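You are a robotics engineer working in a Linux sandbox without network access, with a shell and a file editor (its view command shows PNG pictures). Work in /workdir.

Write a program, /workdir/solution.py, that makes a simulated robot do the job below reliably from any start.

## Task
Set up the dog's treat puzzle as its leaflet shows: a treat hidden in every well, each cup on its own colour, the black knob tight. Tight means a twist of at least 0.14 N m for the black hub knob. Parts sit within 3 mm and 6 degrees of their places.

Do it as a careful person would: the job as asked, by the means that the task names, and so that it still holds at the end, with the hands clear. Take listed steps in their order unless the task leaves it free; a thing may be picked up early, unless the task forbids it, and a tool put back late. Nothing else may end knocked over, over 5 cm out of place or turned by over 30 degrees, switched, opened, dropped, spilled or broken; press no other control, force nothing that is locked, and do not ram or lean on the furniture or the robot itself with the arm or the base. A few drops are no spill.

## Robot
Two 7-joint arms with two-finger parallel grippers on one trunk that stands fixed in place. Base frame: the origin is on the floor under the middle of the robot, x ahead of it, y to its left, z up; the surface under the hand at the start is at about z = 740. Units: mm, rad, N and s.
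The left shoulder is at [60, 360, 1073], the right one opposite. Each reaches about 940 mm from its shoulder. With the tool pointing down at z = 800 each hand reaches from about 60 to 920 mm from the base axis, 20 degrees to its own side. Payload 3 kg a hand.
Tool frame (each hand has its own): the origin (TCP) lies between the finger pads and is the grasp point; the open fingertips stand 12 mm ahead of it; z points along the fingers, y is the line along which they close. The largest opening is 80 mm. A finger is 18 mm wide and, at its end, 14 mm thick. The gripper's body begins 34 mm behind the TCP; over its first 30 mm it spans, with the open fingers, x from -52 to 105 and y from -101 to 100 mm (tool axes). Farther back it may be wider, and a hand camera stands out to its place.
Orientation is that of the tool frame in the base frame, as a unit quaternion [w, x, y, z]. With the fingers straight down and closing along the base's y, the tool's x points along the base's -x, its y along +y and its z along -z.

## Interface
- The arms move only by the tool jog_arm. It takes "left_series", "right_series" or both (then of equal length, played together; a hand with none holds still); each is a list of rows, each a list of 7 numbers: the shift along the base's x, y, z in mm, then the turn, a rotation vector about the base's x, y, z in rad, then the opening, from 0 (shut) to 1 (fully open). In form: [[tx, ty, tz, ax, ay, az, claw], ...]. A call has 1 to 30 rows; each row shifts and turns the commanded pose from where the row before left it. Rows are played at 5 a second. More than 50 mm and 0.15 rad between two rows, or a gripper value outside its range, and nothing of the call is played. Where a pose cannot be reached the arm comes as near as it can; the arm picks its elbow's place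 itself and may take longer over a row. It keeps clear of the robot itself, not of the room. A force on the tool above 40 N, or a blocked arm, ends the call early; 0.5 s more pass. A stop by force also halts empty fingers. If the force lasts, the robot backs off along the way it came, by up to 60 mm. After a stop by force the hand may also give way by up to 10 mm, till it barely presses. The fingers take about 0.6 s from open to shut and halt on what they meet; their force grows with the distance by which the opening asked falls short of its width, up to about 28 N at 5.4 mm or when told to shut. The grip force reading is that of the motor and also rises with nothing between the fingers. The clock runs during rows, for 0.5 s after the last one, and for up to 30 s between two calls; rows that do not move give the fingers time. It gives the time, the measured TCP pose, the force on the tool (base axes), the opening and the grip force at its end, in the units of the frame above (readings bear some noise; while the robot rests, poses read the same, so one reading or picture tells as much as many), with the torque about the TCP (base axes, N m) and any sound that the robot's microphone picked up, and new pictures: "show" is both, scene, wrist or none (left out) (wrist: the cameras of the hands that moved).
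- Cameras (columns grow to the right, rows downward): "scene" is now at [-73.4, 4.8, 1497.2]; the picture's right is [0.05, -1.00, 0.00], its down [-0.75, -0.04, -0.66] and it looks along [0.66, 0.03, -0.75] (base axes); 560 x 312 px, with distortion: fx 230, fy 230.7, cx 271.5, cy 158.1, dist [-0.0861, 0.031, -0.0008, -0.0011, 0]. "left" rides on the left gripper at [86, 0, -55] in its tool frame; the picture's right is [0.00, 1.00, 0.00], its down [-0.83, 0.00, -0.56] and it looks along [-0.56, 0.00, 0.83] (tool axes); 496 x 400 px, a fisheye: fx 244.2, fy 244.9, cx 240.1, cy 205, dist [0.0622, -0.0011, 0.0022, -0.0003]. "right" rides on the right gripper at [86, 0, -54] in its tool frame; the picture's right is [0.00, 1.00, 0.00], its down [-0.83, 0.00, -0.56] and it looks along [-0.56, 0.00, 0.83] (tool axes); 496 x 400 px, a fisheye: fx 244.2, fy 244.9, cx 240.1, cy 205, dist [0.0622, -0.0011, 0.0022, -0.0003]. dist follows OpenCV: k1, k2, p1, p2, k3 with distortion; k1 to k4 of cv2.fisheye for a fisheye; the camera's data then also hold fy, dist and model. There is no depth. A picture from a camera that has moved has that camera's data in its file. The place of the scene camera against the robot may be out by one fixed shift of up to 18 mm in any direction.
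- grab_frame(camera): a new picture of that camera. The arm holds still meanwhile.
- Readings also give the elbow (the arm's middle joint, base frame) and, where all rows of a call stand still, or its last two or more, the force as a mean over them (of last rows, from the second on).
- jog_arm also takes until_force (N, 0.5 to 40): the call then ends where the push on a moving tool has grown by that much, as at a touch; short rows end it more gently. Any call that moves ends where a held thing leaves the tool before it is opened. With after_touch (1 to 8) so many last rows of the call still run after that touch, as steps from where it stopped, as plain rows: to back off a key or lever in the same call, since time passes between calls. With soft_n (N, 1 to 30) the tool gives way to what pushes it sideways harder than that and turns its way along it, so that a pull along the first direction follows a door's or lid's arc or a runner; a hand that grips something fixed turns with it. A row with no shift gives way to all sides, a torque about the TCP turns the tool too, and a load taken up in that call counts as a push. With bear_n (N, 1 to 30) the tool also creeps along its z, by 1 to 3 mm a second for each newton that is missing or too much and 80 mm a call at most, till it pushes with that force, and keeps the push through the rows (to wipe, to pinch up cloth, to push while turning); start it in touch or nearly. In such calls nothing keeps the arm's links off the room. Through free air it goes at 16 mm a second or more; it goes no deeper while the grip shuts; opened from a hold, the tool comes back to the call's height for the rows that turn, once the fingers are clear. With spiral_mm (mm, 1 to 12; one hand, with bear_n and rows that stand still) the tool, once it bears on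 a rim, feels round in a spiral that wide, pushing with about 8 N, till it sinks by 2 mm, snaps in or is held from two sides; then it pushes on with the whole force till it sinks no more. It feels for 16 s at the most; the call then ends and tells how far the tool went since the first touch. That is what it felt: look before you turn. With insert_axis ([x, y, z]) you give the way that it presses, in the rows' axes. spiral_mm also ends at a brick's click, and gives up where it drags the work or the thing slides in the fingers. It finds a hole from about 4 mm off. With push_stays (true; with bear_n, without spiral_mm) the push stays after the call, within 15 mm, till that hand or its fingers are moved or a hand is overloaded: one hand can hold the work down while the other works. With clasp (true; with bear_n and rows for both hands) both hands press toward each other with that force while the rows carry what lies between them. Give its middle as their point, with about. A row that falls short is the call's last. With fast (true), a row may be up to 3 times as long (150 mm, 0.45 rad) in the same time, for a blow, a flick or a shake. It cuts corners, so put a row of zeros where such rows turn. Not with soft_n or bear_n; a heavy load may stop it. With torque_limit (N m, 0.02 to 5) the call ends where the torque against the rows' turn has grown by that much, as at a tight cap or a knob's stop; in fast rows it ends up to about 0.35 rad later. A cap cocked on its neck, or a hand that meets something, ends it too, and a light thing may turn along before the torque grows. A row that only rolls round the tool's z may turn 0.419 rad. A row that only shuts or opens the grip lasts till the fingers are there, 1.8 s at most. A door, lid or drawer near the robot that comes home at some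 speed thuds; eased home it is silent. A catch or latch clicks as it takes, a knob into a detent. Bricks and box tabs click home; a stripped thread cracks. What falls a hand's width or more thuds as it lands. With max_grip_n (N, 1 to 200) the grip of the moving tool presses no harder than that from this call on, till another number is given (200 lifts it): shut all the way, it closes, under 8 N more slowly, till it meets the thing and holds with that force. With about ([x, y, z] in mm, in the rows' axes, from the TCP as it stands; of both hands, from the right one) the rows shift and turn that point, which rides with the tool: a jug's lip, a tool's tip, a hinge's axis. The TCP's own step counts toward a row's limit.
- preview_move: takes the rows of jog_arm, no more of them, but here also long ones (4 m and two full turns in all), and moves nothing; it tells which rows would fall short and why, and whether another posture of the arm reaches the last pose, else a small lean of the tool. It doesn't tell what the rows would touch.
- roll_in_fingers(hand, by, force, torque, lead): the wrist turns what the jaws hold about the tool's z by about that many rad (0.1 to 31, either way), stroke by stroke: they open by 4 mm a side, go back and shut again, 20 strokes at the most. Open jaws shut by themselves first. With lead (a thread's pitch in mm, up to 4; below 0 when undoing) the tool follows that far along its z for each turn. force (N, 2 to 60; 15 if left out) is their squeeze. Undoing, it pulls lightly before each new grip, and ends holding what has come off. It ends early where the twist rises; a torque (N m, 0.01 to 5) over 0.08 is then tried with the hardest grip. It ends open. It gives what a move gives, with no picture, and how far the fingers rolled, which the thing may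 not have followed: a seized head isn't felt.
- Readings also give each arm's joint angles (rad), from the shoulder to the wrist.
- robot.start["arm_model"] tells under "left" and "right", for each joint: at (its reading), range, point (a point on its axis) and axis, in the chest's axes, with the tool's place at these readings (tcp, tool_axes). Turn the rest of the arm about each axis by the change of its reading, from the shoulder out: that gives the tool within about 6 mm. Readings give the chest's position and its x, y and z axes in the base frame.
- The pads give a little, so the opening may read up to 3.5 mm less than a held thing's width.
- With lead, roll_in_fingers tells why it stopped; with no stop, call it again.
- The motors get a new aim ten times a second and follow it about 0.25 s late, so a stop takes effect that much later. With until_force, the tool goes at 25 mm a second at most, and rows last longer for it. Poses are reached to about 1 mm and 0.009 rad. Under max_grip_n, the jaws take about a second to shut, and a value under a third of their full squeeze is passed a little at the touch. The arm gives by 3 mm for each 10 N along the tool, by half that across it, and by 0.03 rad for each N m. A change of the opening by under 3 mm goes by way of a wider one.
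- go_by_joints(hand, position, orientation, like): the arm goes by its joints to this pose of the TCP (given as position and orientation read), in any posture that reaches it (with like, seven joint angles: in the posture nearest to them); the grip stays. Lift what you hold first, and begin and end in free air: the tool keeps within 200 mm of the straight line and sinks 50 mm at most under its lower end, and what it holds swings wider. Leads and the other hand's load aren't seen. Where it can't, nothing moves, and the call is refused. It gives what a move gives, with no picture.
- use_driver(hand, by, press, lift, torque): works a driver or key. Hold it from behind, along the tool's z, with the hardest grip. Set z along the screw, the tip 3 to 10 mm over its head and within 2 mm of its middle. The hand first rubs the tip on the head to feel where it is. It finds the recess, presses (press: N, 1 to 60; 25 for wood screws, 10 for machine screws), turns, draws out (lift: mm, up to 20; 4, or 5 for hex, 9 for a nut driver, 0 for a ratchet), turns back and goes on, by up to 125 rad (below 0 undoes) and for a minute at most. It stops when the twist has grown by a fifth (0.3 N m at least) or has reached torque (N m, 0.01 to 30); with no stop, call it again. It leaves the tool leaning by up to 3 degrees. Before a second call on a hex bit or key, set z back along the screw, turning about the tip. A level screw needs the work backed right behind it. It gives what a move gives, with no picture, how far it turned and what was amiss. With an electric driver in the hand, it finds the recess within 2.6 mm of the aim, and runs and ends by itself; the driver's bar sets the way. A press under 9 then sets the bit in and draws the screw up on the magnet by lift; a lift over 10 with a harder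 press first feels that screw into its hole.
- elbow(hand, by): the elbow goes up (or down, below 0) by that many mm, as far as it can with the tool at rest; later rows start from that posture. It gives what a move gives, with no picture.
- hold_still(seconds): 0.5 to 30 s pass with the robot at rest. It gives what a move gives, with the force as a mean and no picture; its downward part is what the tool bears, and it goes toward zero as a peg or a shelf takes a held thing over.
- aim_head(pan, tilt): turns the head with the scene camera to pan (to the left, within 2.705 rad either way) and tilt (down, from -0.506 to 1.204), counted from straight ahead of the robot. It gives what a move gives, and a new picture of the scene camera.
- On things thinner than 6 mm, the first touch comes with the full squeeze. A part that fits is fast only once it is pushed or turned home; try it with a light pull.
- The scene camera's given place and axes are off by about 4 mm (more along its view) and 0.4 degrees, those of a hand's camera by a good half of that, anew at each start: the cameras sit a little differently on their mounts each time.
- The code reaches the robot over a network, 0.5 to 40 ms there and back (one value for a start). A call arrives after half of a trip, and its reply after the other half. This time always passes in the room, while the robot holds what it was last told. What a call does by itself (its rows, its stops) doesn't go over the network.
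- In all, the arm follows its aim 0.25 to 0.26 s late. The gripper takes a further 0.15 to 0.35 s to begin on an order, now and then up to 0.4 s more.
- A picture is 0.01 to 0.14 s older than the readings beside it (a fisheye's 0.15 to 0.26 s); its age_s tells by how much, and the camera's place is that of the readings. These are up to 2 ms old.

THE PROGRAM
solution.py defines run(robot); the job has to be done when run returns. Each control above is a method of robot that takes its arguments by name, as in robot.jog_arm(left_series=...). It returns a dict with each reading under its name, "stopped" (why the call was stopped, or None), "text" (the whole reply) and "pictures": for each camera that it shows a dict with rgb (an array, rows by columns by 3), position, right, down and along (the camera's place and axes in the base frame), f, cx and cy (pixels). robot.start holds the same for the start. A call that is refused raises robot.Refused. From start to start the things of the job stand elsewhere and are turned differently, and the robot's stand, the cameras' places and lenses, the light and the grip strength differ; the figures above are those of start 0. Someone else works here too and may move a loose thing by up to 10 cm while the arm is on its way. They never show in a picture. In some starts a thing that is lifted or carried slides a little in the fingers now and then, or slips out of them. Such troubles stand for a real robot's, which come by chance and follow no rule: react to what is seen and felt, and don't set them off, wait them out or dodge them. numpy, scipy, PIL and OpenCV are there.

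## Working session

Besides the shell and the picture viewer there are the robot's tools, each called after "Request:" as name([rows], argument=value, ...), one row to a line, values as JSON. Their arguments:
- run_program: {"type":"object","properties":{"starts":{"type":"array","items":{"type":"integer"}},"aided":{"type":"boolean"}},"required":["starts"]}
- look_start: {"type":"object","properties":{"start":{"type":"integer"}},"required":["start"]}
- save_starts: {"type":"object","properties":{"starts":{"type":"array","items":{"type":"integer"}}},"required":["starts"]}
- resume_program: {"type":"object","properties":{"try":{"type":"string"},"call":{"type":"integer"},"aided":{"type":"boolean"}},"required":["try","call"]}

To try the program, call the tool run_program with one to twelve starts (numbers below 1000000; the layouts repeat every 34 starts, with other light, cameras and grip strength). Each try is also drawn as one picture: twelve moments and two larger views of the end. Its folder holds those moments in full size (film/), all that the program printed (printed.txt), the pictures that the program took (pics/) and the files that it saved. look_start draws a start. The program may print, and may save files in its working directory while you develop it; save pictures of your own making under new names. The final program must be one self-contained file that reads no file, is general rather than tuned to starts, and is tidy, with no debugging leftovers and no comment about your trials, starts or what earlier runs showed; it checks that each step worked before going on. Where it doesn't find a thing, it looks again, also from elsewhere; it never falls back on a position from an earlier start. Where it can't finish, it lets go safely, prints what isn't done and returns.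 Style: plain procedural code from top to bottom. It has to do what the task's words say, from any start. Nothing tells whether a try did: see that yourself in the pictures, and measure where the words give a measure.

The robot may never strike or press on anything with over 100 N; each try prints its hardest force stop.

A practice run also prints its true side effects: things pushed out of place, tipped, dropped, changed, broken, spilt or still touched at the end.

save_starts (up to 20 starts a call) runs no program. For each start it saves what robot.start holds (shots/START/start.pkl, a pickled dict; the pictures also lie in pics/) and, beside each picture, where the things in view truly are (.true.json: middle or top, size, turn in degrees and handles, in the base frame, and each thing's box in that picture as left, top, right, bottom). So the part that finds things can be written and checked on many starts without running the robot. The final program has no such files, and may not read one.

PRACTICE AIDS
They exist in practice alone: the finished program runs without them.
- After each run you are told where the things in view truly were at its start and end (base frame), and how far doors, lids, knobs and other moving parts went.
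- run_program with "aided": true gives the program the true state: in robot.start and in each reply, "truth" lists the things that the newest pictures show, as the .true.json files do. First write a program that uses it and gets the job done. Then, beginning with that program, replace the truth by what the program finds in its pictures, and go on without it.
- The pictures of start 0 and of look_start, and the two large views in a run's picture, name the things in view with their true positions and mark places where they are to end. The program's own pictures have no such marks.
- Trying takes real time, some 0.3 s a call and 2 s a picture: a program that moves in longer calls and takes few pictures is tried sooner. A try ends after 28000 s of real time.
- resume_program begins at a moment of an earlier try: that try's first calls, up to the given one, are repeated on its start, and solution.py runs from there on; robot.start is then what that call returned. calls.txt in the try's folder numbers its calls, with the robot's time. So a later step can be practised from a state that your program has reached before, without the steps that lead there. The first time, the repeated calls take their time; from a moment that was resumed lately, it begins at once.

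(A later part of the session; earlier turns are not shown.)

```bash
cd /workdir; cat src/g_plan.py src/i_steps.py
```

```text
# ---------------------------------------------------------------- planning grips

# For each kind: the height on its axis at which the pads hold it; the most that the tool may be pitched against it
# when it is set in, and the slant from which it rights itself (degrees); the heights above its place at which it
# may be let go; how far above its place it can first touch.
HANDLING = dict(treat=(6, 30, 30, (10.5, 12, 14, 16.5, 18.5, 20.5, 23, 25), 23), cover=(5, 30, 8, [0], 7),
                peg=(11.5, 60, 0, (0, 3, 6), 16), wheel=(4, 30, 8, [0], 32), knob=(1, 0, 15, [0], 4),
                **dict.fromkeys(CUPS, (5, 45, 10, (0, 3), 7)))
PADS_AT, PITCH, SLANT, LET_GO, ENTRY = ({kind: row[k] for kind, row in HANDLING.items()} for k in range(5))
UNDERSIDE = dict(cover=-12, peg=0, knob=-1, **dict.fromkeys(CUPS, -9))  # where the pads hold one that is upside down
SPINS = np.arange(24) * 15 * DEG


def overturned(part):
    return part['kind'] in UNDERSIDE and tilt_of(part['pose']) > 125 * DEG


def way_in(R):
    """The direction in which the open fingers come down past a part."""
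    way = R[:, 1] * R[2, 1] - Z
    return way / norm(way)


def grip_width(kind, hold):
    """The width of a part along the line on which the fingers close."""
    foot, *others = (piece[0] for piece in SHAPE[kind])
    held = others[0] if others and to_local(hold, 6 * Z)[2] > foot[:, 2].max() else foot
    return round(np.ptp(to_world(hold, held)[:, 1]))


def strain(hand, pose):
    """How awkward a pose is for the arm."""
    spare, wrist = spare_reach(hand, pose), wrist_turn(hand, pose)
    if spare < 4 or abs(wrist) > WRIST_RANGE or pose[1][2, 2] > -0.45:
        return np.inf
    return 0.12 * wrist ** 2 + np.arccos(min(1, -pose[1][2, 2])) + 0.03 * max(0, 30 - spare)


def surroundings(without=None):
    """What the fingers may come close to, and what they must keep well off."""
    others = [part for part in S['parts'] if part is not without]
    return boxed(ground()), boxed(solids_of(others) + leaflet() + fridge())


def crowding(pose, opening, around):
    """How tight it is for the hand on its way down to a pose: 0 with room to spare, inf if it would touch."""
    fingers, body = np.split(to_world(pose, hand_points(opening)), [len(finger_points(opening))])
    if gap(fingers, around[0]) < 1.3 or gap(body, around[0]) < 6:
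        return np.inf
    room = 12
    for back in (0, 20, 45, 75):
        shift = way_in(pose[1]) * back
        room = min(room, gap(fingers - shift, around[1]), gap(body - shift, around[1]) - 4)
        if room < 3:
            return np.inf
    return 0.08 * (12 - room)


def cheapest(options, extra, enough):
    """The least cost and its result; options begin with a cost, extra(option) gives a further cost and a result."""
    found = [(np.inf, None)]
    for option in sorted(options, key=lambda option: option[0]):
        if option[0] >= min(cost for cost, _ in found) - 0.05 or len(found) > enough:
            break
        cost, result = extra(option)
        if cost < np.inf:
            found.append((option[0] + cost, result))
    return min(found, key=lambda entry: entry[0])


def resting(kind, point, R):
    """The pose in which a part, turned like this, touches the ground under a point."""
    return np.array([*point[:2], floor_at(point) - corners_of(kind, (np.zeros(3), R))[:, 2].min()]), R


def best_release(hand, kind, hold, goal, slants, around, allowed=bool):
    """The cost of the best way to set a held part down at goal, and the part's pose as it is let go.

    On a spare spot the part may be let go at one of the slants (degrees); for its own place, slants is None.
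    """
    if slants:
        poses = [resting(kind, goal[0], turn(Z * spin) @ turn(hold[1][1] * slant * DEG))
                 for spin in SPINS for slant in slants]
    else:
        poses = [(goal[0], goal[1] @ turn(Z * spin)) for spin in ((0, np.pi) if kind in ORIENTED else SPINS)]
    options = [(strain(hand, compose(pose, inverse(hold))) + 4 * tilt_of(compose(inverse(goal), pose)), pose)
               for pose in poses]
    heights = [0] if slants else LET_GO[kind]

    def extra(option):
        for height in heights:
            pose = shifted(option[1], Z * height)
            cost = crowding(compose(pose, inverse(hold)), grip_width(kind, hold) + 10, around)
            if cost < np.inf and allowed(compose(pose, inverse(hold))):
                return cost + 0.15 * (height - heights[0]), pose
        return np.inf, None

    return cheapest(options, extra, 12)


def grips(part, most_pitch, skews):
    """Ways to grip a part: a cost, the tool's pose, and the part's pose in the tool once the fingers have shut.

    The tool may be spun about the part's axis and pitched about the line on which the fingers close. It may also be
    skew to the part, which then turns into line as the fingers shut.
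    """
    kind, pose = part['kind'], part['pose']
    lying = tilt_of(pose) > 60 * DEG
    point, axes = to_world(pose, Z * PADS_AT[kind] * (kind == 'peg' or not lying)), pose[1]
    if overturned(part):
        point, axes = to_world(pose, Z * UNDERSIDE[kind]), pose[1] @ DOWN
    for spin in SPINS[::6] if kind == 'cover' else SPINS:
        for pitch in [pitch for pitch in np.arange(-150, 151, 7.5) if abs(pitch) <= most_pitch]:
            R = axes @ turn(Z * spin) @ DOWN @ turn(Y * pitch * DEG)
            if R[2, 2] > -0.45 or abs(R[2, 1]) > (0.3 if lying else 0.62):
                continue
            way = way_in(R)
            depth = 6 * R[:, 2] @ way + 9 * abs(R[:, 0] @ way)
            for lift, aside in ((0, 0), (0, 3), (0, -3), (2.5, 0), (5, 0)):
                offset = -6 * R[:, 2] - lift * way + aside * np.cross(way, R[:, 1])
                cost = 1.5 * (abs(pitch) * DEG + (kind == 'cover') * np.sin(spin) ** 2) + 0.25 * lift + 0.1 * abs(aside)
                for skew in skews if depth - lift > 5 else ():
                    askew = turn(np.cross(pose[1][:, 2], R[:, 1]) * skew * DEG * (2 if lying else 1))
                    yield (cost + 5 * abs(skew) * DEG, (point + askew @ offset, askew @ R),
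                           compose(inverse((point + offset, R)), pose))


def alike(plan, hand, grip):
    """Whether a grip is much the same as that of a plan."""
    offset, R = compose(inverse(grip), plan['grip'])
    return hand == plan['hand'] and norm(offset) < 15 and norm(turn_vector(R)) < 0.3


def best_grip(part, most_pitch, skews, around, barred, sequel):
    """The plan of the best grip, or None; sequel(hand, hold) gives the cost of what follows, and where that is."""
    kind, own, sequels = part['kind'], boxed(solids_of([part])), {}

    def extra(option):
        _, hand, grip, hold = option
        key = hand, *np.round(hold[0]), *np.round(hold[1][:, 2], 2), *np.round(hold[1][1] * (kind in ORIENTED), 2)
        if sequels.get(key, [0])[0] == np.inf or any(alike(plan, hand, grip) for plan in barred):
            return np.inf, None
        for slack in (18, 10):
            opening = min(80, grip_width(kind, hold) + slack)
            cost = crowding(grip, opening, around) + 0.05 * (18 - slack)
            if cost < np.inf and gap(to_world(grip, hand_points(opening)), own) > 1.3:
                if key not in sequels:
                    sequels[key] = sequel(hand, hold)
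                further, relay = sequels[key]
                return cost + further, dict(hand=hand, grip=grip, hold=hold, opening=opening, relay=relay)
        return np.inf, None

    return cheapest([(cost + strain(hand, grip) + 0.25 * (hand != S['working']), hand, grip, hold)
                     for cost, grip, hold in grips(part, most_pitch, skews) for hand in HANDS], extra, 30)[1]


def direct_plan(part, goal, around, barred=()):
    """A plan that takes a part straight to its place."""
    return best_grip(part, PITCH[part['kind']], [0], around, barred,
                     lambda hand, hold: (best_release(hand, part['kind'], hold, goal, None, around)[0], None))


def bare_points(kind, start, goal, around):
    """Level points on the table or the board with room for a part, the nearest to its way first."""
    beside = boxed([(S['base'], BODY)] + [(S['bench'], piece) for piece in HOLDERS])
    ring = lathe([(max(WIDTH[kind], np.ptp(SHAPE[kind][0][0][:, 0])) / 2 + 14, 0)])[0]
    found = []
    for point in to_world(S['bench'], grid([-320, -280, -240, -160, -90, -20], np.arange(-320, 321, 40), [0])):
        point = resting(kind, point, np.eye(3))[0]
        room = min(gap(point + ring, beside), gap(point + ring, around[1]))
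        if np.ptp(floor_at(point + ring)) == 0 and floor_at(point) < S['base'][0][2] and room > 15:
            found.append((norm(point - start) + norm(point - goal[0]) - 5 * room, point))
    return [point for _, point in sorted(found, key=lambda entry: entry[0])][:30]


def upright_spots(kind, points, goal, around):
    """A few poses in which a part may stand on these points, to be taken from there straight to its place."""
    poses = (resting(kind, point, np.eye(3)) for point in points)
    return list(islice((pose for pose in poses if direct_plan(dict(kind=kind, pose=pose), goal, around)), 4))


def best_relay(hand, kind, hold, spots, slants, around):
    """The cost of putting a held part down on the best of the spots, and that spot with the slants."""
    def extra(option):
        return best_release(hand, kind, hold, option[1], slants, around)[0], (option[1], slants)

    return cheapest([(0.15 * k, spot) for k, spot in enumerate(spots)], extra, 2)


def upright_slants(kind):
    return sorted({SLANT[kind] * share for share in (-1, -0.5, 0, 0.5, 1)})


def relay_plan(part, spots, slants, skews, around, barred=()):
    """A plan that takes a part to one of the spots."""
    return best_grip(part, 150, skews, around, barred,
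                     lambda hand, hold: best_relay(hand, part['kind'], hold, spots, slants, around))


def make_plan(part, goal, barred=()):
    """Hand, grip and opening for a part, and where to put it down if it must be gripped anew; or None.

    A part goes straight to its place if it can, or to the other hand if it is upside down. Else it is first stood on
    a spare spot; one that lies where it can't be raised is first laid where it can.
    """
    kind, around = part['kind'], surroundings(part)
    if overturned(part):
        plan = best_grip(part, 23, [0], around, barred, lambda hand, hold: (0, None))
    else:
        plan = direct_plan(part, goal, around, barred)
    if plan:
        return plan
    points = bare_points(kind, part['pose'][0], goal, around)
    spots, slants = upright_spots(kind, points, goal, around), upright_slants(kind)
    plan = relay_plan(part, spots, slants, [0], around, barred)
    if not plan and tilt_of(part['pose']) > 60 * DEG:
        laid = (dict(kind=kind, pose=resting(kind, point, turn(Z * way * DEG) @ turn(Y * np.pi / 2)))
                for point in points[:8] for way in (180, 120, 240))
        good = (one['pose'] for one in laid
                if direct_plan(one, goal, around) or relay_plan(one, spots, slants, [0], around))
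        plan = relay_plan(part, list(islice(good, 3)), [-90, 90], [0, -6, 6], around, barred)
    return plan or relay_plan(part, spots, slants, [-12, -6, 6, 12], around, barred)


# ---------------------------------------------------------------- the leaflet's steps

PLACES = dict(treat=[(*at, -9) for at in WELLS], cover=[(50, y, 15) for y in (TRACK_Y, -TRACK_Y)],
              peg=[(*at, 6) for at in PEG_HOLES], wheel=[(0, 0, 10)], knob=[(0, 0, 30)])
SET_DOWN = dict(cover=-100 * X, knob=7 * Z)  # from its place, where a part is set down to be slid or screwed home
SEATED = dict(MARKS, treat=[('treat', [lathe([(10, 6.5)])], 1)], peg=[('grey', SHAPE['peg'][1:], 1)])  # what shows
KNOB_TORQUE, KNOB_LEAD = 0.2, 1.2


def open_places(kind):
    """The places on the base that still want a part of this kind."""
    places = [(*S['rings'][kind], 17)] if kind in CUPS else PLACES[kind]
    return [place for place in places if place not in [part['place'] for part in S['parts']]]


def choose(kind, goal):
    """The loose part to take next and the hand for it: one that can go straight to its place if there is one."""
    parts = sorted(loose(kind), key=lambda part: norm(part['pose'][0] - goal[0]))
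    for planner in (lambda part: direct_plan(part, goal, surroundings(part)), lambda part: make_plan(part, goal)):
        for part in parts:
            plan = planner(part)
            if plan:
                return part, plan['hand']
    return parts[0], nearest_hand(parts[0]['pose'][0])


def fetch(kind, goal, barred):
    """Pick up a loose part, by another grip than those that have failed. Returns the plan if a hand holds it."""
    part, hand = choose(kind, goal)
    part, pictures = inspect(hand, part)
    while part:
        plan = make_plan(part, goal, barred)
        if not plan:
            barred.clear()
            break
        if can_travel(plan['hand'], plan['grip']):
            if pick(part, plan, pictures):
                return plan
            part = None
        barred.append(plan)
    return None


def bring(kind, place, barred):
    """Try once to bring a part to this place. Returns the hand that still holds it there, if any."""
    plan = fetch(kind, on_base(place), barred)
    if not plan:
        return None
    hand = plan['hand']
    if plan['relay']:
        put_aside(hand, *plan['relay'])
    elif plan['hold'][1][2, 2] > 0.7:
        hand = turn_over(hand)
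    elif set_in(hand, place):
        return hand
    if holding(hand):
        barred.append(plan)
        put_away(hand, on_base(place), compose(plan['grip'], plan['hold']))
    if holding(hand):
        raise Stuck(f'there is no spot to put the {NAME[kind]} down')
    if S['held'][hand]:
        look_for_lost(hand)
    return None


def handiest(poses):
    """The hand for which these poses are least awkward."""
    return min(HANDS, key=lambda hand: sum(strain(hand, pose) for pose in poses) + (hand != S['working']))


def slide_home(place, offset):
    """Push a cover from this offset along its track to the stop, with shut fingers behind its handle."""
    def behind(x, aside, height=29):
        return on_base((x - 23.5, place[1] + aside, height))[0], S['base'][1] @ turn(-0.25 * Y) @ DOWN

    x, hand = place[0] + offset[0], handiest([behind(place[0] + 4, 0)])
    if not travel(hand, behind(x - 10, 0, 59), 0):
        return
    for aside in (0, 4, -4):
        if move(hand, behind(x - 10, aside), 5, until_force=3) and settle(hand, behind(x - 10, aside)):
            if x > place[0] - 8 or move(hand, behind(place[0] - 8, aside), 5, until_force=3):
                nudge(hand, S['base'][1] @ X * 12, 0.8, until_force=2)
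            x = to_local(S['base'], tool(hand)[0])[0] + 23.5
        nudge(hand, S['base'][1] @ X * -6)
        if x > place[0] - 2:
            break
    nudge(hand, 30 * Z, 12)


def screw_home(hand, place, high):
    """Turn the knob, which is that high over its place, till it is tight. The grip is put right between turns."""
    for by in (3, 31, 31, 31, 31):
        S['reading'] = S['robot'].roll_in_fingers(hand=hand, by=by, force=20, torque=KNOB_TORQUE, lead=KNOB_LEAD)
        S['held'][hand] = None
        high = max(0, high - S['reading']['fingers rolled'] * KNOB_LEAD / (2 * np.pi))
        gone = S['reading'][hand + '_grip_width'] < WIDTH['knob'] - 6
        S['tight'] = 'rose to the torque' in S['reading']['text'] and not gone
        set_opening(hand, WIDTH['knob'] + 14)
        position, R = tool(hand)
        position[2] = on_base(place)[0][2] + high + 5.5
        upright = position, turn(Z * lean_and_yaw(R @ DOWN)[1]) @ DOWN
        if S['tight'] or gone or not move(hand, upright, 2, until_force=3):
            break
    nudge(hand, 40 * Z, 12)


def tighten(place, high):
    """Take hold of the knob on its post and screw it home."""
    point = on_base(place)[0] + (high + 5.5) * Z
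    hand = nearest_hand(point)
    grip = point, turn(Z * middle_yaw(hand, point)) @ DOWN
    if travel(hand, shifted(grip, 30 * Z), WIDTH['knob'] + 14) and move(hand, grip, 3, until_force=3):
        settle(hand, grip)
        screw_home(hand, place, high)


def turn_wheel(wheel, yaw):
    """Take one fin of the wheel between the fingers and lead it back from this yaw."""
    def at_fin(yaw, side, way):
        R = wheel['pose'][1] @ turn(Z * yaw)
        return wheel['pose'][0] + R @ [0, 38.5 * side, 11], R @ turn(Z * way * np.pi / 2) @ DOWN

    around, options = surroundings(wheel), []
    for hand in HANDS:
        for fin in ((1, 1), (1, -1), (-1, 1), (-1, -1)):
            poses = [at_fin(yaw * share, *fin) for share in (1, 0.67, 0.33, 0)]
            options.append((sum(strain(hand, pose) + crowding(pose, 22, around) for pose in poses), hand, poses))
    cost, hand, poses = min(options, key=lambda option: option[0] + (option[1] != S['working']))
    if cost < np.inf and travel(hand, shifted(poses[0], 40 * Z), 22):
        if move(hand, poses[0], 4, until_force=3) and play(hand, path_through(hand, poses[1:], 3), until_force=4):
            settle(hand, poses[-1])
            set_opening(hand, 9)
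            set_opening(hand, 22)
        nudge(hand, 40 * Z, 12)


def reseat(place, offset):
    """Take a peg that leans in its hole by its head, draw it upright and out, and set it in again."""
    seat, lean = shifted(on_base(place), Z * max(0, offset[2] - 2)), S['base'][1] @ X * 1.5 * offset[0]
    grips = [(seat[0] + lean + Z * (PADS_AT['peg'] + 7), seat[1] @ turn(Z * spin) @ DOWN) for spin in (0, np.pi)]
    hand, grip = min(((hand, grip) for hand in HANDS for grip in grips), key=lambda option: strain(*option))
    if not travel(hand, shifted(grip, 35 * Z), 54):
        return
    if move(hand, grip, 3, until_force=3) and abs(set_opening(hand, 0) - WIDTH['peg']) < 5:
        S['held'][hand] = 'peg', compose(inverse(shifted(grip, -lean)), seat)
        nudge(hand, -lean, 1, until_force=4)
        nudge(hand, 20 * Z, 2, until_force=6)
        insert(hand, on_base(place), 0)
    let_go(hand)


def offset_of(part, pictures):
    """The pose of a set part against its place, as the pictures show it; None if they show no such part there."""
    kind, goal = part['kind'], part['pose']
    if len(pictures) < 2:
        return None
    above = solids_of([other for other in S['parts'] if other['place'] and other['place'][2] > part['place'][2]])
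    above += [(S['base'], rail) for rail in RAILS if kind in ('treat', 'cover', 'peg')]
    views = [dict(picture, hidden=silhouette(picture, above, 2)) for picture in pictures]
    spread = [4, 4, 4, 0.05, 0.05, 0.4 if kind in ORIENTED else FIXED]
    starts = [(shift, R) for R in (attitudes(kind)[0] if kind == 'wheel' else [np.eye(3)])
              for shift in np.linspace(0 * X, SET_DOWN.get(kind, 0), dict(cover=11, knob=2).get(kind, 1))]
    pose, shares, _ = max((fit(views, SEATED[kind], compose(goal, start), spread, (7, 5, 3, 2, 2)) for start in starts),
                          key=lambda found: found[1].mean())
    if shares.mean() > 0.33 and filled(SEATED[kind], views, pose) > 0.42:
        return compose(inverse(goal), pose)
    return None


def yaw_of(offset):
    return wrap(lean_and_yaw(offset[1])[1], np.pi)


def seated(kind, offset):
    """Whether a part at this offset from its place is as it should be."""
    near = offset and np.abs(offset[0]).max() < dict(treat=4.5, peg=3).get(kind, 2.5) and tilt_of(offset) < 5 * DEG
    return bool(near) and (kind != 'wheel' or abs(yaw_of(offset)) < 3 * DEG) and (kind != 'knob' or S['tight'])


def put_right(part, offset):
    """Set in again, slide, turn or screw home a part that is nearly in place. Returns whether it was such a part."""
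    (x, y, z), kind, place = offset[0], part['kind'], part['place']
    if kind == 'peg' and np.hypot(x, y) < 10:
        reseat(place, offset[0])
    elif tilt_of(offset) > 5 * DEG or abs(y) > 2.5:
        return False
    elif kind == 'cover' and x < 0 and abs(z) < 2.5 and any(hole[1] == place[1] for hole in open_places('peg')):
        slide_home(place, offset[0])
    elif kind == 'wheel' and max(abs(x), abs(z)) < 2.5:
        turn_wheel(part, yaw_of(offset))
    elif kind == 'knob' and abs(x) < 2.5 and z < 10:
        tighten(place, max(0, z))
    else:
        return False
    return True


def check(kind, place):
    """Look whether a part sits in this place, put it right if it nearly does, and note it as set if it does."""
    part, pictures = dict(kind=kind, pose=on_base(place), place=place), []
    S['parts'].append(part)
    for _ in range(5):
        hand = nearest_hand(part['pose'][0])
        for _ in range(1 if pictures else 2):
            pictures += filter(None, [look_at(hand, part['pose'][0], pictures, 150)])
        if not follow_base(pictures[-2:]):
            before = part['pose'][0]
            locate_base(hand)
            if norm(part['pose'][0] - before) > 2:
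                pictures = two_views(hand, part['pose'][0], 150)
        offset = offset_of(part, pictures[-3:])
        if seated(kind, offset):
            return True
        if offset and (kind != 'peg' or len(pictures) > 2) and put_right(part, offset):
            pictures = []
    forget(part)
    update(pictures[-2:], part['pose'][0], 125)
    return False


def search(kind):
    """Look for parts that have gone missing: over the table, and in the places into which they may have fallen."""
    for _ in range(4):
        survey()
        for place in open_places(kind):
            if len(loose(kind)) < wanted(kind):
                check(kind, place)
        if loose(kind) or not wanted(kind):
            return
    raise Stuck(f'no {NAME[kind]} is to be found')


def set_all(kind):
    """Do one step of the leaflet: fill every place for this kind of part."""
    barred, missed = [], 0
    for _ in range(10 + 3 * wanted(kind)):
        if wanted(kind) - len(loose(kind)) > missed or wanted(kind) and not loose(kind):
            search(kind)
        missed = max(0, wanted(kind) - len(loose(kind)))
        if not wanted(kind):
            return
        place = open_places(kind)[0]
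        hand = bring(kind, np.add(place, SET_DOWN.get(kind, 0)), barred)
        if not hand:
            continue
        if kind == 'knob':
            screw_home(hand, place, SET_DOWN[kind][2])
        else:
            let_go(hand)
        if kind == 'cover':
            slide_home(place, SET_DOWN[kind])
        check(kind, place)
    if wanted(kind):
        raise Stuck(f"a {NAME[kind]} couldn't be brought to its place")


def review():
    """Look at all the set parts that are not hidden, since a later step may have disturbed them."""
    pictures = two_views(nearest_hand(S['base'][0]), S['base'][0], 220)
    follow_base(pictures)
    lids = [part['place'] for part in S['parts'] if part['place'] and part['kind'] != 'treat']
    for part in [part for part in S['parts'] if part['place']]:
        hidden = part['kind'] == 'treat' and any(norm(np.subtract(lid, part['place'])[:2]) < 35 for lid in lids)
        if not hidden and not seated(part['kind'], offset_of(part, pictures)):
            forget(part)
            check(part['kind'], part['place'])


def clear_hands():
    """Put down what is still held, and take the hands out of the way."""
    for hand in HANDS:
        if holding(hand):
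            nudge(hand, Z * (S['deck'] + TABLE_Z + 12 - tool(hand)[0][2]), 3, until_force=3)
            let_go(hand)
    if S['working']:
        park(S['working'])


def run(robot):
    S.update(robot=robot, reading=robot.start, working=None, parts=[], surveys=0, wood={}, tight=False,
             deck=TABLE_HEIGHT - TABLE_Z, opening=dict.fromkeys(HANDS, 80), held=dict.fromkeys(HANDS),
             mount=dict.fromkeys(HANDS, (np.zeros(3), np.eye(3))))
    try:
        get_bearings()
        for _ in range(2 * len(SHAPE)):
            steps = [kind for kind in SHAPE if wanted(kind)]
            if steps:
                set_all(steps[0])
                review()
    except (Stuck, robot.Refused) as trouble:
        print(f'Stopped: {trouble}.')
    clear_hands()
    undone = [f'{wanted(kind)} x {NAME[kind]} not in place' for kind in SHAPE if wanted(kind)]
    undone += [] if S['tight'] else ['the knob not tight']
    print('Not done: ' + ', '.join(undone) + '.' if undone else 'The puzzle is set up.')
```

```bash
cd /workdir; cat src/a_shapes.py src/b_motion.py
```

```text
"""Set up the dog's treat puzzle as its leaflet shows.

The program finds the puzzle's base, calibrates both hand cameras on it and surveys the table. It then
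takes the leaflet's steps in order: treats, covers, pegs, wheel, knob, cups. Each part is measured by
fitting its outline to close pictures, gripped where the hand has room, set in by touch and looked at again.

Lengths are in mm, angles in rad. A pose is a pair (position, rotation matrix) in the robot's frame.
"""
from contextlib import suppress
from functools import lru_cache
from itertools import islice

import cv2
import numpy as np
from numpy.linalg import norm
from scipy.spatial.transform import Rotation

S = {}  # what is known: the robot, its last reading, the base's pose, the parts


class Stuck(Exception):
    """A step can't be done."""


# ---------------------------------------------------------------- poses

X, Y, Z = np.eye(3)
DOWN = np.diag([-1.0, 1.0, -1.0])
DEG = np.pi / 180


def turn(vector):
    return cv2.Rodrigues(np.asarray(vector, float))[0]


def turn_vector(R):
    return Rotation.from_matrix(R).as_rotvec()


def wrap(angle, period=2 * np.pi):
    return (angle + period / 2) % period - period / 2


def to_world(pose, points):
    return np.asarray(points, float) @ pose[1].T + pose[0]


def to_local(pose, points):
    return (np.asarray(points, float) - pose[0]) @ pose[1]


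def compose(outer, inner):
    return to_world(outer, inner[0]), outer[1] @ inner[1]


def inverse(pose):
    return -pose[0] @ pose[1], pose[1].T


def shifted(pose, shift):
    return pose[0] + shift, pose[1]


def lean_and_yaw(R):
    """Split a rotation into a turn about the vertical and the lean (a rotation vector) that follows it."""
    axis = np.array([-R[1, 2], R[0, 2], 0])
    lean = (axis / norm(axis) if norm(axis) > 1e-9 else X) * np.arctan2(norm(axis), R[2, 2])
    flat = turn(-lean) @ R
    return lean, np.arctan2(flat[1, 0], flat[0, 0])


def tilt_of(pose):
    return np.arccos(np.clip(pose[1][2, 2], -1, 1))


# ---------------------------------------------------------------- shapes
# A shape is a list of convex pieces; a piece is its corner points and whether it is round.

def lathe(profile, x=0.0, y=0.0):
    a = np.arange(32) * np.pi / 16
    return np.concatenate([np.c_[x + r * np.cos(a), y + r * np.sin(a), np.full(32, z)] for r, z in profile]), True


def block(xs, ys, zs):
    return np.array([[x, y, z] for x in xs for y in ys for z in zs], float), False


def plate(profile, cut):
    return np.array([[sx * a, sy * b, z] for x, y, z in profile for sx in (1, -1) for sy in (1, -1)
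                     for a, b in ((x, y - cut), (x - cut, y))], float), False


# The parts in the leaflet's order, each about its middle and standing as it is to end.
CUP = [lathe([(22, -17), (22, -8), (20, 11.6), (13.5, 16.6)])]
SHAPE = {
    'treat': [lathe([(10, -8), (11, -6.5), (11, 5.0), (9.5, 7.4)])],
    'cover': [plate([(24.8, 20.8, -15), (24.8, 20.8, -9.3)], 4),
              plate([(11.7, 8.8, -9), (11.7, 8.8, 13.2), (9.7, 6.8, 14.7)], 2)],
    'peg': [lathe([(5.8, -22), (5.8, -8)]), lathe([(10.6, -8), (11.3, 14.7), (6, 22)])],
    'wheel': [lathe([(49, -10), (49, -4)]), lathe([(13.7, -4), (13.7, 10)]),
              block((-4, 4), (29, 46), (-4, 7)), block((-4, 4), (-46, -29), (-4, 7))],
    'knob': [lathe([(15, -8.5), (15, 2.6), (11.6, 7.6)])],
    'green': CUP, 'yellow': CUP, 'red': CUP}
CUPS = 'green', 'yellow', 'red'
NAME = {kind: kind + ' cup' * (kind in CUPS) for kind in SHAPE}
COUNT = dict(treat=7, cover=2, peg=2, wheel=1, knob=1, green=1, yellow=1, red=1)
HEIGHT = dict(treat=16, cover=30, peg=44, wheel=20, knob=17, green=34, yellow=34, red=34)
WIDTH = dict(treat=22, cover=18, peg=23, wheel=28, knob=30, green=43, yellow=43, red=43)  # where it is gripped

# The base, from the middle of its deck; x points the way that the covers slide shut.
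BOARD_Z, TABLE_Z, TRACK_Y = -27, -36, 95
RING_WELLS = [(75, 0), (-69.6, -34), (-69.6, 34)]
OPEN_WELLS = [(50, TRACK_Y), (50, -TRACK_Y), (0, 29), (0, -29)]
WELLS = OPEN_WELLS + RING_WELLS
PEG_HOLES = [(12, TRACK_Y), (12, -TRACK_Y)]
RINGS = [lathe([(17.5, 0), (17.5, 6)], *at) for at in RING_WELLS]
RAILS = [block((-12, 85), (y + 15 * s, y + 27 * s), (7, 10)) for y in (TRACK_Y, -TRACK_Y) for s in (1, -1)]
WALLS = [block((-100, 85), (y + 22 * s, y + 27 * s), (0, 7)) for y in (TRACK_Y, -TRACK_Y) for s in (1, -1)]
POST = lathe([(5, 0), (5, 20), (4, 32)])
BODY = block((-103, 103), (-128, 128), (BOARD_Z, 0))
TUNNELS = [block((-12, 85), (y - 27, y + 27), (0, 10)) for y in (TRACK_Y, -TRACK_Y)]  # no room for fingers in there

# What stands round the base, from where the base is first seen.
TABLE_HEIGHT = 740  # over the floor, roughly
TABLE = block((-455, 310), (-430, 430), (-200, TABLE_Z))
BOARD = block((-196.5, 136.5), (-400, 400), (TABLE_Z, BOARD_Z))
HOLDERS = [lathe([(11, BOARD_Z), (11, BOARD_Z + 14)], -30, y) for y in (-215, -285)]
FRIDGE = block((-450, 400), (505, 1100), (-750, 1100))
PANEL = block((234, 900), (440, 1100), (-750, 1100))  # the wall that stands out beyond the fridge
LEAFLET = block((0, 315), (-211, 211), (-250, 0))
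LEAFLET_POSE = np.array([148.0, 0, TABLE_Z]), turn(-54 * DEG * Y)

# The robot.
HANDS = ('left', 'right')
SIDE = dict(left=1, right=-1)
CAMERA = np.array([86.0, 0, -55])


def grid(xs, ys, zs):
    return np.stack(np.meshgrid(xs, ys, zs), -1).reshape(-1, 3)


@lru_cache
def finger_points(opening):
    rows = ((12, 14), (6, 14), (0, 15), (-8, 17), (-16, 22), (-25, 26), (-34, 28))
    one = np.concatenate([grid(np.linspace(-9, 9, 4), opening / 2 + np.linspace(0, t, 4), [z]) for z, t in rows])
    return np.concatenate([one, one * [1, -1, 1]])


@lru_cache
def hand_points(opening):
    """Points on the fingers, the gripper's body, the box and the camera on it, and the wrist, in the tool frame."""
    span = np.linspace(-101, 101, 21)
    return np.concatenate([
        finger_points(opening), grid([-20, -7, 7, 20], span, [-34]), grid([-25, 25], span, [-55, -78, -100]),
        grid([-52, -41, -30], [-21, -7, 7, 21], [-40, -61, -82]), grid([45, 60], [0], [-66]),
        np.array([91, 0, -62]) + grid([-11, 0, 11], [-13, 0, 13], [-9, 9]) @ turn(-34 * DEG * Y).T,
        lathe([(50, -110), (58, -150), (62, -200)])[0][::3]])


def corners_of(kind, pose):
    return to_world(pose, np.concatenate([piece[0] for piece in SHAPE[kind]]))


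def solids_of(parts):
    return [(part['pose'], piece) for part in parts for piece in SHAPE[part['kind']]]


def on_base(place):
    return to_world(S['base'], place), S['base'][1]


def leaflet():
    return [(compose(S['bench'], LEAFLET_POSE), LEAFLET)]


def fridge():
    return [(S['bench'], FRIDGE), (S['bench'], PANEL)]


def ground():
    """What a part can rest on, as solids: pairs of a pose and a piece."""
    return ([(S['bench'], piece) for piece in [TABLE, BOARD] + HOLDERS]
            + [(S['base'], piece) for piece in [BODY, POST] + RINGS + WALLS + TUNNELS])


def obstacles():
    return boxed(ground() + leaflet() + fridge() + solids_of(S['parts']))


def boxed(solids):
    """The boxes and cylinders round solids, as arrays: middles, axes, half sizes, which are round."""
    low, high = (np.array([limit(piece[0], 0) for _, piece in solids]) for limit in (np.min, np.max))
    return (np.array([to_world(pose, middle) for (pose, _), middle in zip(solids, (low + high) / 2)]),
            np.array([pose[1] for pose, _ in solids]), (high - low) / 2, np.array([piece[1] for _, piece in solids]))


def distances(points, middles, axes, halves, round_ones):
    """The signed distance from each box or cylinder to each point."""
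    offset = np.abs((points - middles[:, None]) @ axes)
    offset[round_ones, :, :2] = np.hypot(offset[round_ones, :, :1], offset[round_ones, :, 1:2]) * [1, 0]
    x, y, z = np.moveaxis(offset - halves[:, None], 2, 0)
    outside = np.sqrt(np.maximum(x, 0) ** 2 + np.maximum(y, 0) ** 2 + np.maximum(z, 0) ** 2)
    return outside + np.minimum(np.maximum(np.maximum(x, y), z), 0)


def gap(points, boxes):
    """The least gap between a cloud of points and boxes, or 50 if there is more room than that."""
    middle = points.mean(0)
    near = distances(middle[None], *boxes)[:, 0] < norm(points - middle, axis=1).max() + 50
    return distances(points, *[array[near] for array in boxes]).min(initial=50)


def off_table(point):
    """How far a point lies beyond the table's edge; less than 0 within it."""
    low, high = TABLE[0].min(0), TABLE[0].max(0)
    return (np.abs(to_local(S['bench'], point) - (low + high) / 2) - (high - low) / 2)[:2].max()


def floor_at(points):
    """The height of the deck, the board or the table under points."""
    height = S['bench'][0][2] + TABLE_Z
    for pose, piece in ((S['bench'], BOARD), (S['base'], BODY)):
        low, high = piece[0].min(0), piece[0].max(0)
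        at = to_local(pose, points)[..., :2]
        height = np.where(np.all((at > low[:2]) & (at < high[:2]), axis=-1), pose[0][2] + high[2], height)
    return height


# ---------------------------------------------------------------- moving the arms

WRIST_RANGE = 142 * DEG
# Joint angles: of an arm that is out of the way, of one whose hand is low in front of the robot, and of both arms
# when the hands face each other with crossed fingers.
REST = np.array([-0.13, -0.62, 0.21, 2.18, 0.12, 1.57, 0.04])
READY = np.array([-0.05, -0.18, 0.39, 2.71, 0.12, 0.6, 0.24])
FACING = dict(left=[0.05, 0.19, 0.37, 2.51, 1.92, 1.34, -0.38], right=[-0.08, 0.11, 0.23, 2.61, 1.7, 1.49, -1.95])


def tool(hand):
    w, x, y, z = S['reading'][hand + '_orientation']
    return np.array(S['reading'][hand + '_position'], float), Rotation.from_quat([x, y, z, w]).as_matrix()


def shoulder(hand):
    return np.array([60.0, 360 * SIDE[hand], 1073])


def bearing(hand, point):
    away = point - shoulder(hand)
    return np.arctan2(away[1], away[0])


def middle_yaw(hand, point):
    """The tool's yaw with the last joint in the middle of its range."""
    return bearing(hand, point) - SIDE[hand] * 45 * DEG


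def wrist_turn(hand, pose):
    return wrap(lean_and_yaw(pose[1] @ DOWN)[1] - middle_yaw(hand, pose[0]))


def spare_reach(hand, pose):
    """How much farther the arm could stretch at this pose."""
    along = pose[1][:, 2]
    away = pose[0] - 207 * along - shoulder(hand)
    return 718 - np.hypot(norm(away - (away @ along) * along) - 88, away @ along)


def between(hand, start, end, step, turn_step=0.14):
    """Poses from start (left out) to end; the wrist turns the way that stays inside its range."""
    leans = [lean_and_yaw(pose[1] @ DOWN)[0] for pose in (start, end)]
    yaws = [middle_yaw(hand, pose[0]) + wrist_turn(hand, pose) for pose in (start, end)]
    angle = np.hypot(norm(leans[1] - leans[0]), yaws[1] - yaws[0]) + 0.3 * norm(leans[1] - leans[0])
    count = int(np.ceil(max(norm(end[0] - start[0]) / step, angle / turn_step, 1)))
    return [(start[0] + (end[0] - start[0]) * t,
             turn(leans[0] + (leans[1] - leans[0]) * t) @ turn(Z * (yaws[0] + (yaws[1] - yaws[0]) * t)) @ DOWN)
            for t in np.arange(1, count + 1) / count]


def path_through(hand, poses, step, turn_step=0.14):
    path = [tool(hand)]
    for pose in poses:
        path += between(hand, path[-1], pose, step, turn_step)
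    return path


def rows_of(hand, path):
    return [[float(v) for v in (*(b[0] - a[0]), *turn_vector(b[1] @ a[1].T), S['opening'][hand] / 80)]
            for a, b in zip(path, path[1:])]


def play(hand, path, rest=0, **options):
    """Play a path, then some rows at rest. Returns whether it ran to its end."""
    rows = rows_of(hand, path + path[-1:] * rest)
    for first in range(0, len(rows), 30):
        S['reading'] = S['robot'].jog_arm(**{hand + '_series': rows[first:first + 30]}, **options)
        if S['reading']['stopped']:
            return False
    return True


def move(hand, pose, step=40, **options):
    return play(hand, path_through(hand, [pose], step), **options)


def nudge(hand, shift, step=40, **options):
    return move(hand, shifted(tool(hand), shift), step, **options)


def set_opening(hand, opening):
    """Open or shut the fingers; returns their width."""
    S['opening'][hand] = opening
    play(hand, [tool(hand)], rest=1)
    return S['reading'][hand + '_grip_width']


def arm(hand, angles):
    """For rows of joint angles: a point on each joint's axis, those axes, the tool's place and its axes."""
    model, points, axes = S['robot'].start['arm_model'][hand], [], []
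    shift = np.tile(S['reading']['chest position'], (len(angles), 1))
    R = np.tile(np.transpose(S['reading']['chest axes']), (len(angles), 1, 1))
    for point, axis, change in zip(model['point'], model['axis'], (angles - model['at']).T):
        points.append(R @ point + shift)
        axes.append(R @ axis)
        R = R @ Rotation.from_rotvec(np.outer(change, axis)).as_matrix()
        shift = points[-1] - R @ point
    return np.stack(points, 1), np.stack(axes, 1), R @ model['tcp'] + shift, R @ np.transpose(model['tool_axes'])


def pose_in(hand, posture):
    return next(zip(*arm(hand, np.array([posture]))[2:]))


def follow(hand, angles, pose):
    """The joint angles after a short step to a pose, moved as little as can be, and the way that leaves the tool be."""
    points, axes, place, R = arm(hand, angles)
    ways, gains, effects = np.linalg.svd(np.concatenate([np.cross(axes, place[:, None] - points) / 300, axes], 2))
    miss = np.c_[(pose[0] - place) / 300, turn_vector(pose[1] @ R.transpose(0, 2, 1))]
    change = np.einsum('nij,nj,njk,nk->ni', ways[..., :6], gains / (gains ** 2 + 1e-3), effects, miss)
    return angles + change, ways[..., 6]


def postures(hand):
    """The arm's joint angles, then those with the elbow swung ever farther to either side and the tool at rest."""
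    found = [np.array([S['reading'][hand + '_joint angles']] * 2)]
    swing = follow(hand, found[0], tool(hand))[1] * [[1], [-1]]
    for _ in range(9):
        angles, way = follow(hand, found[-1] + 0.2 * swing, tool(hand))
        swing = way * np.sign(np.sum(way * swing, 1, keepdims=True))
        found.append(angles)
    return np.concatenate(found)[1:]


def elbow_room(hand, angles):
    """For rows of joint angles, the gap between the forearm and the fridge."""
    points, axes = arm(hand, angles)[:2]
    balls = [np.linspace(points[:, 3] + side * axes[:, 3], points[:, 4] + side * axes[:, 5], 5) for side in (60, -60)]
    return distances(np.reshape(balls, (-1, 3)), *boxed(fridge())).reshape(-1, len(angles)).min(0) - 60


def rate_postures(hand, path):
    """Postures from which the arm may begin a path, and their costs: inf if it would lack room on the way."""
    track = [postures(hand)]
    for pose in path[1:]:
        track.append(follow(hand, track[-1], pose)[0])
    low, high = np.transpose(S['robot'].start['arm_model'][hand]['range'])
    spare = np.minimum(track[1:] - low, high - track[1:]).min(axis=(0, 2))
    room = elbow_room(hand, np.concatenate(track)).reshape(len(track), -1).min(0)
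    costs = np.maximum(0, 20 - room) / 8 + 8 * np.maximum(0, 0.12 - spare) + 0.8 * track[-1][:, 2] ** 2
    costs[0] -= 0.4
    return track[0], np.where((room > -3) & (spare > -0.05), costs, np.inf)


def moving_points(hand):
    """The hand and what it holds, in the tool frame."""
    points = [hand_points(max(S['opening'][hand], S['reading'][hand + '_grip_width']))]
    if S['held'][hand]:
        points.append(corners_of(*S['held'][hand]))
    return np.concatenate(points)


def raised(pose, points, over_deck):
    """The pose, lifted if need be till all the points are that high over the deck."""
    return shifted(pose, Z * max(0, S['base'][0][2] + over_deck - to_world(pose, points)[:, 2].min()))


def cleared(pose, points):
    """The pose, moved if need be till the points are above all the parts and off the fridge."""
    pose = raised(pose, points, 47)
    while gap(to_world(pose, points), boxed(fridge())) < 3:
        pose = shifted(pose, -8 * Y)
    return pose


def route(hand, end):
    """Poses that lead up, across above all the parts, round the leaflet if need be, and down."""
    start, points = tool(hand), moving_points(hand)
    for limit in (np.inf, 100, 40, -20):
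        corners = [shifted(pose, -X * max(0, pose[0][0] - S['bench'][0][0] - limit)) for pose in (start, end)]
        across = [cleared(pose, points) for pose in corners[:1] + between(hand, *corners, 60, 0.4)]
        if all(gap(to_world(pose, points), boxed(leaflet())) > 15 for pose in across[1:-1]):
            break
    poses = [raised(start, points, 47)] + across + [raised(end, points, 47)]
    return [a for a, b in zip(poses, poses[1:] + [end]) if norm(b[0] - a[0]) + 100 * norm(b[1] - a[1]) > 0.01] + [end]


def take_postures(hand, series, poses):
    """Go by the joints to each of the poses that the arm can take, in the posture nearest to the one given for it."""
    for angles, (position, R) in zip(series, poses):
        with suppress(S['robot'].Refused):
            S['reading'] = S['robot'].go_by_joints(hand=hand, like=angles.tolist(), position=position.tolist(),
                                                   orientation=np.roll(Rotation.from_matrix(R).as_quat(), 1).tolist())


def swing_elbow(hand, swing):
    """Take the arm through these postures, with the tool at rest above the parts."""
    move(hand, raised(tool(hand), moving_points(hand), 55))
    take_postures(hand, swing, [tool(hand)] * len(swing))


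def unwind(hand, posture=REST):
    """Take the arm by its joints to a posture, keeping the hand well above the parts."""
    points = moving_points(hand)
    move(hand, raised(tool(hand), points, 80))
    series = np.linspace(S['reading'][hand + '_joint angles'], posture, 8)[1:]
    take_postures(hand, series, [raised(pose, points, 100) for pose in zip(*arm(hand, series)[2:])])


def take_turn(hand):
    """Get the other arm out of the way, and this one out of a posture in which its wrist is bent over."""
    if S['working'] not in (hand, None):
        park(S['working'])
    S['working'], angles = hand, S['reading'][hand + '_joint angles']
    if abs(angles[4]) > 1.5 or angles[5] < 0.1:
        unwind(hand, READY if S['held'][hand] else REST)


def can_travel(hand, end):
    """Whether the arm can get to a pose."""
    take_turn(hand)
    path = path_through(hand, route(hand, end), 48)
    if rate_postures(hand, path)[1].min() == np.inf:
        return False
    rows = rows_of(hand, path[:-1:1 + len(path) // 20] + path[-1:])
    try:
        return 'fall short' not in S['robot'].preview_move(**{hand + '_series': rows})['text']
    except S['robot'].Refused:
        return False


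def travel(hand, end, opening=None):
    """Go to a pose through free air, with the other arm out of the way. Returns whether the tool got there."""
    take_turn(hand)
    if opening is not None:
        S['opening'][hand] = opening
    for tries_left in (2, 1, 0):
        path = path_through(hand, route(hand, end), 31 if S['held'][hand] else 48)
        starts, costs = rate_postures(hand, path)
        if np.argmin(costs) == 0 or not tries_left:
            break
        swing_elbow(hand, starts[np.argmin(costs):0:-6][::-1])
    if costs[0] < np.inf:
        play(hand, path, rest=3)
    return norm(tool(hand)[0] - end[0]) < 8 and norm(turn_vector(tool(hand)[1] @ end[1].T)) < 0.08


def park(hand):
    rest = pose_in(hand, REST)
    if not travel(hand, rest):
        unwind(hand)
    if norm(tool(hand)[0] - rest[0]) > 100:
        raise Stuck(f"the {hand} arm can't get out of the way")
    S['working'] = None
```

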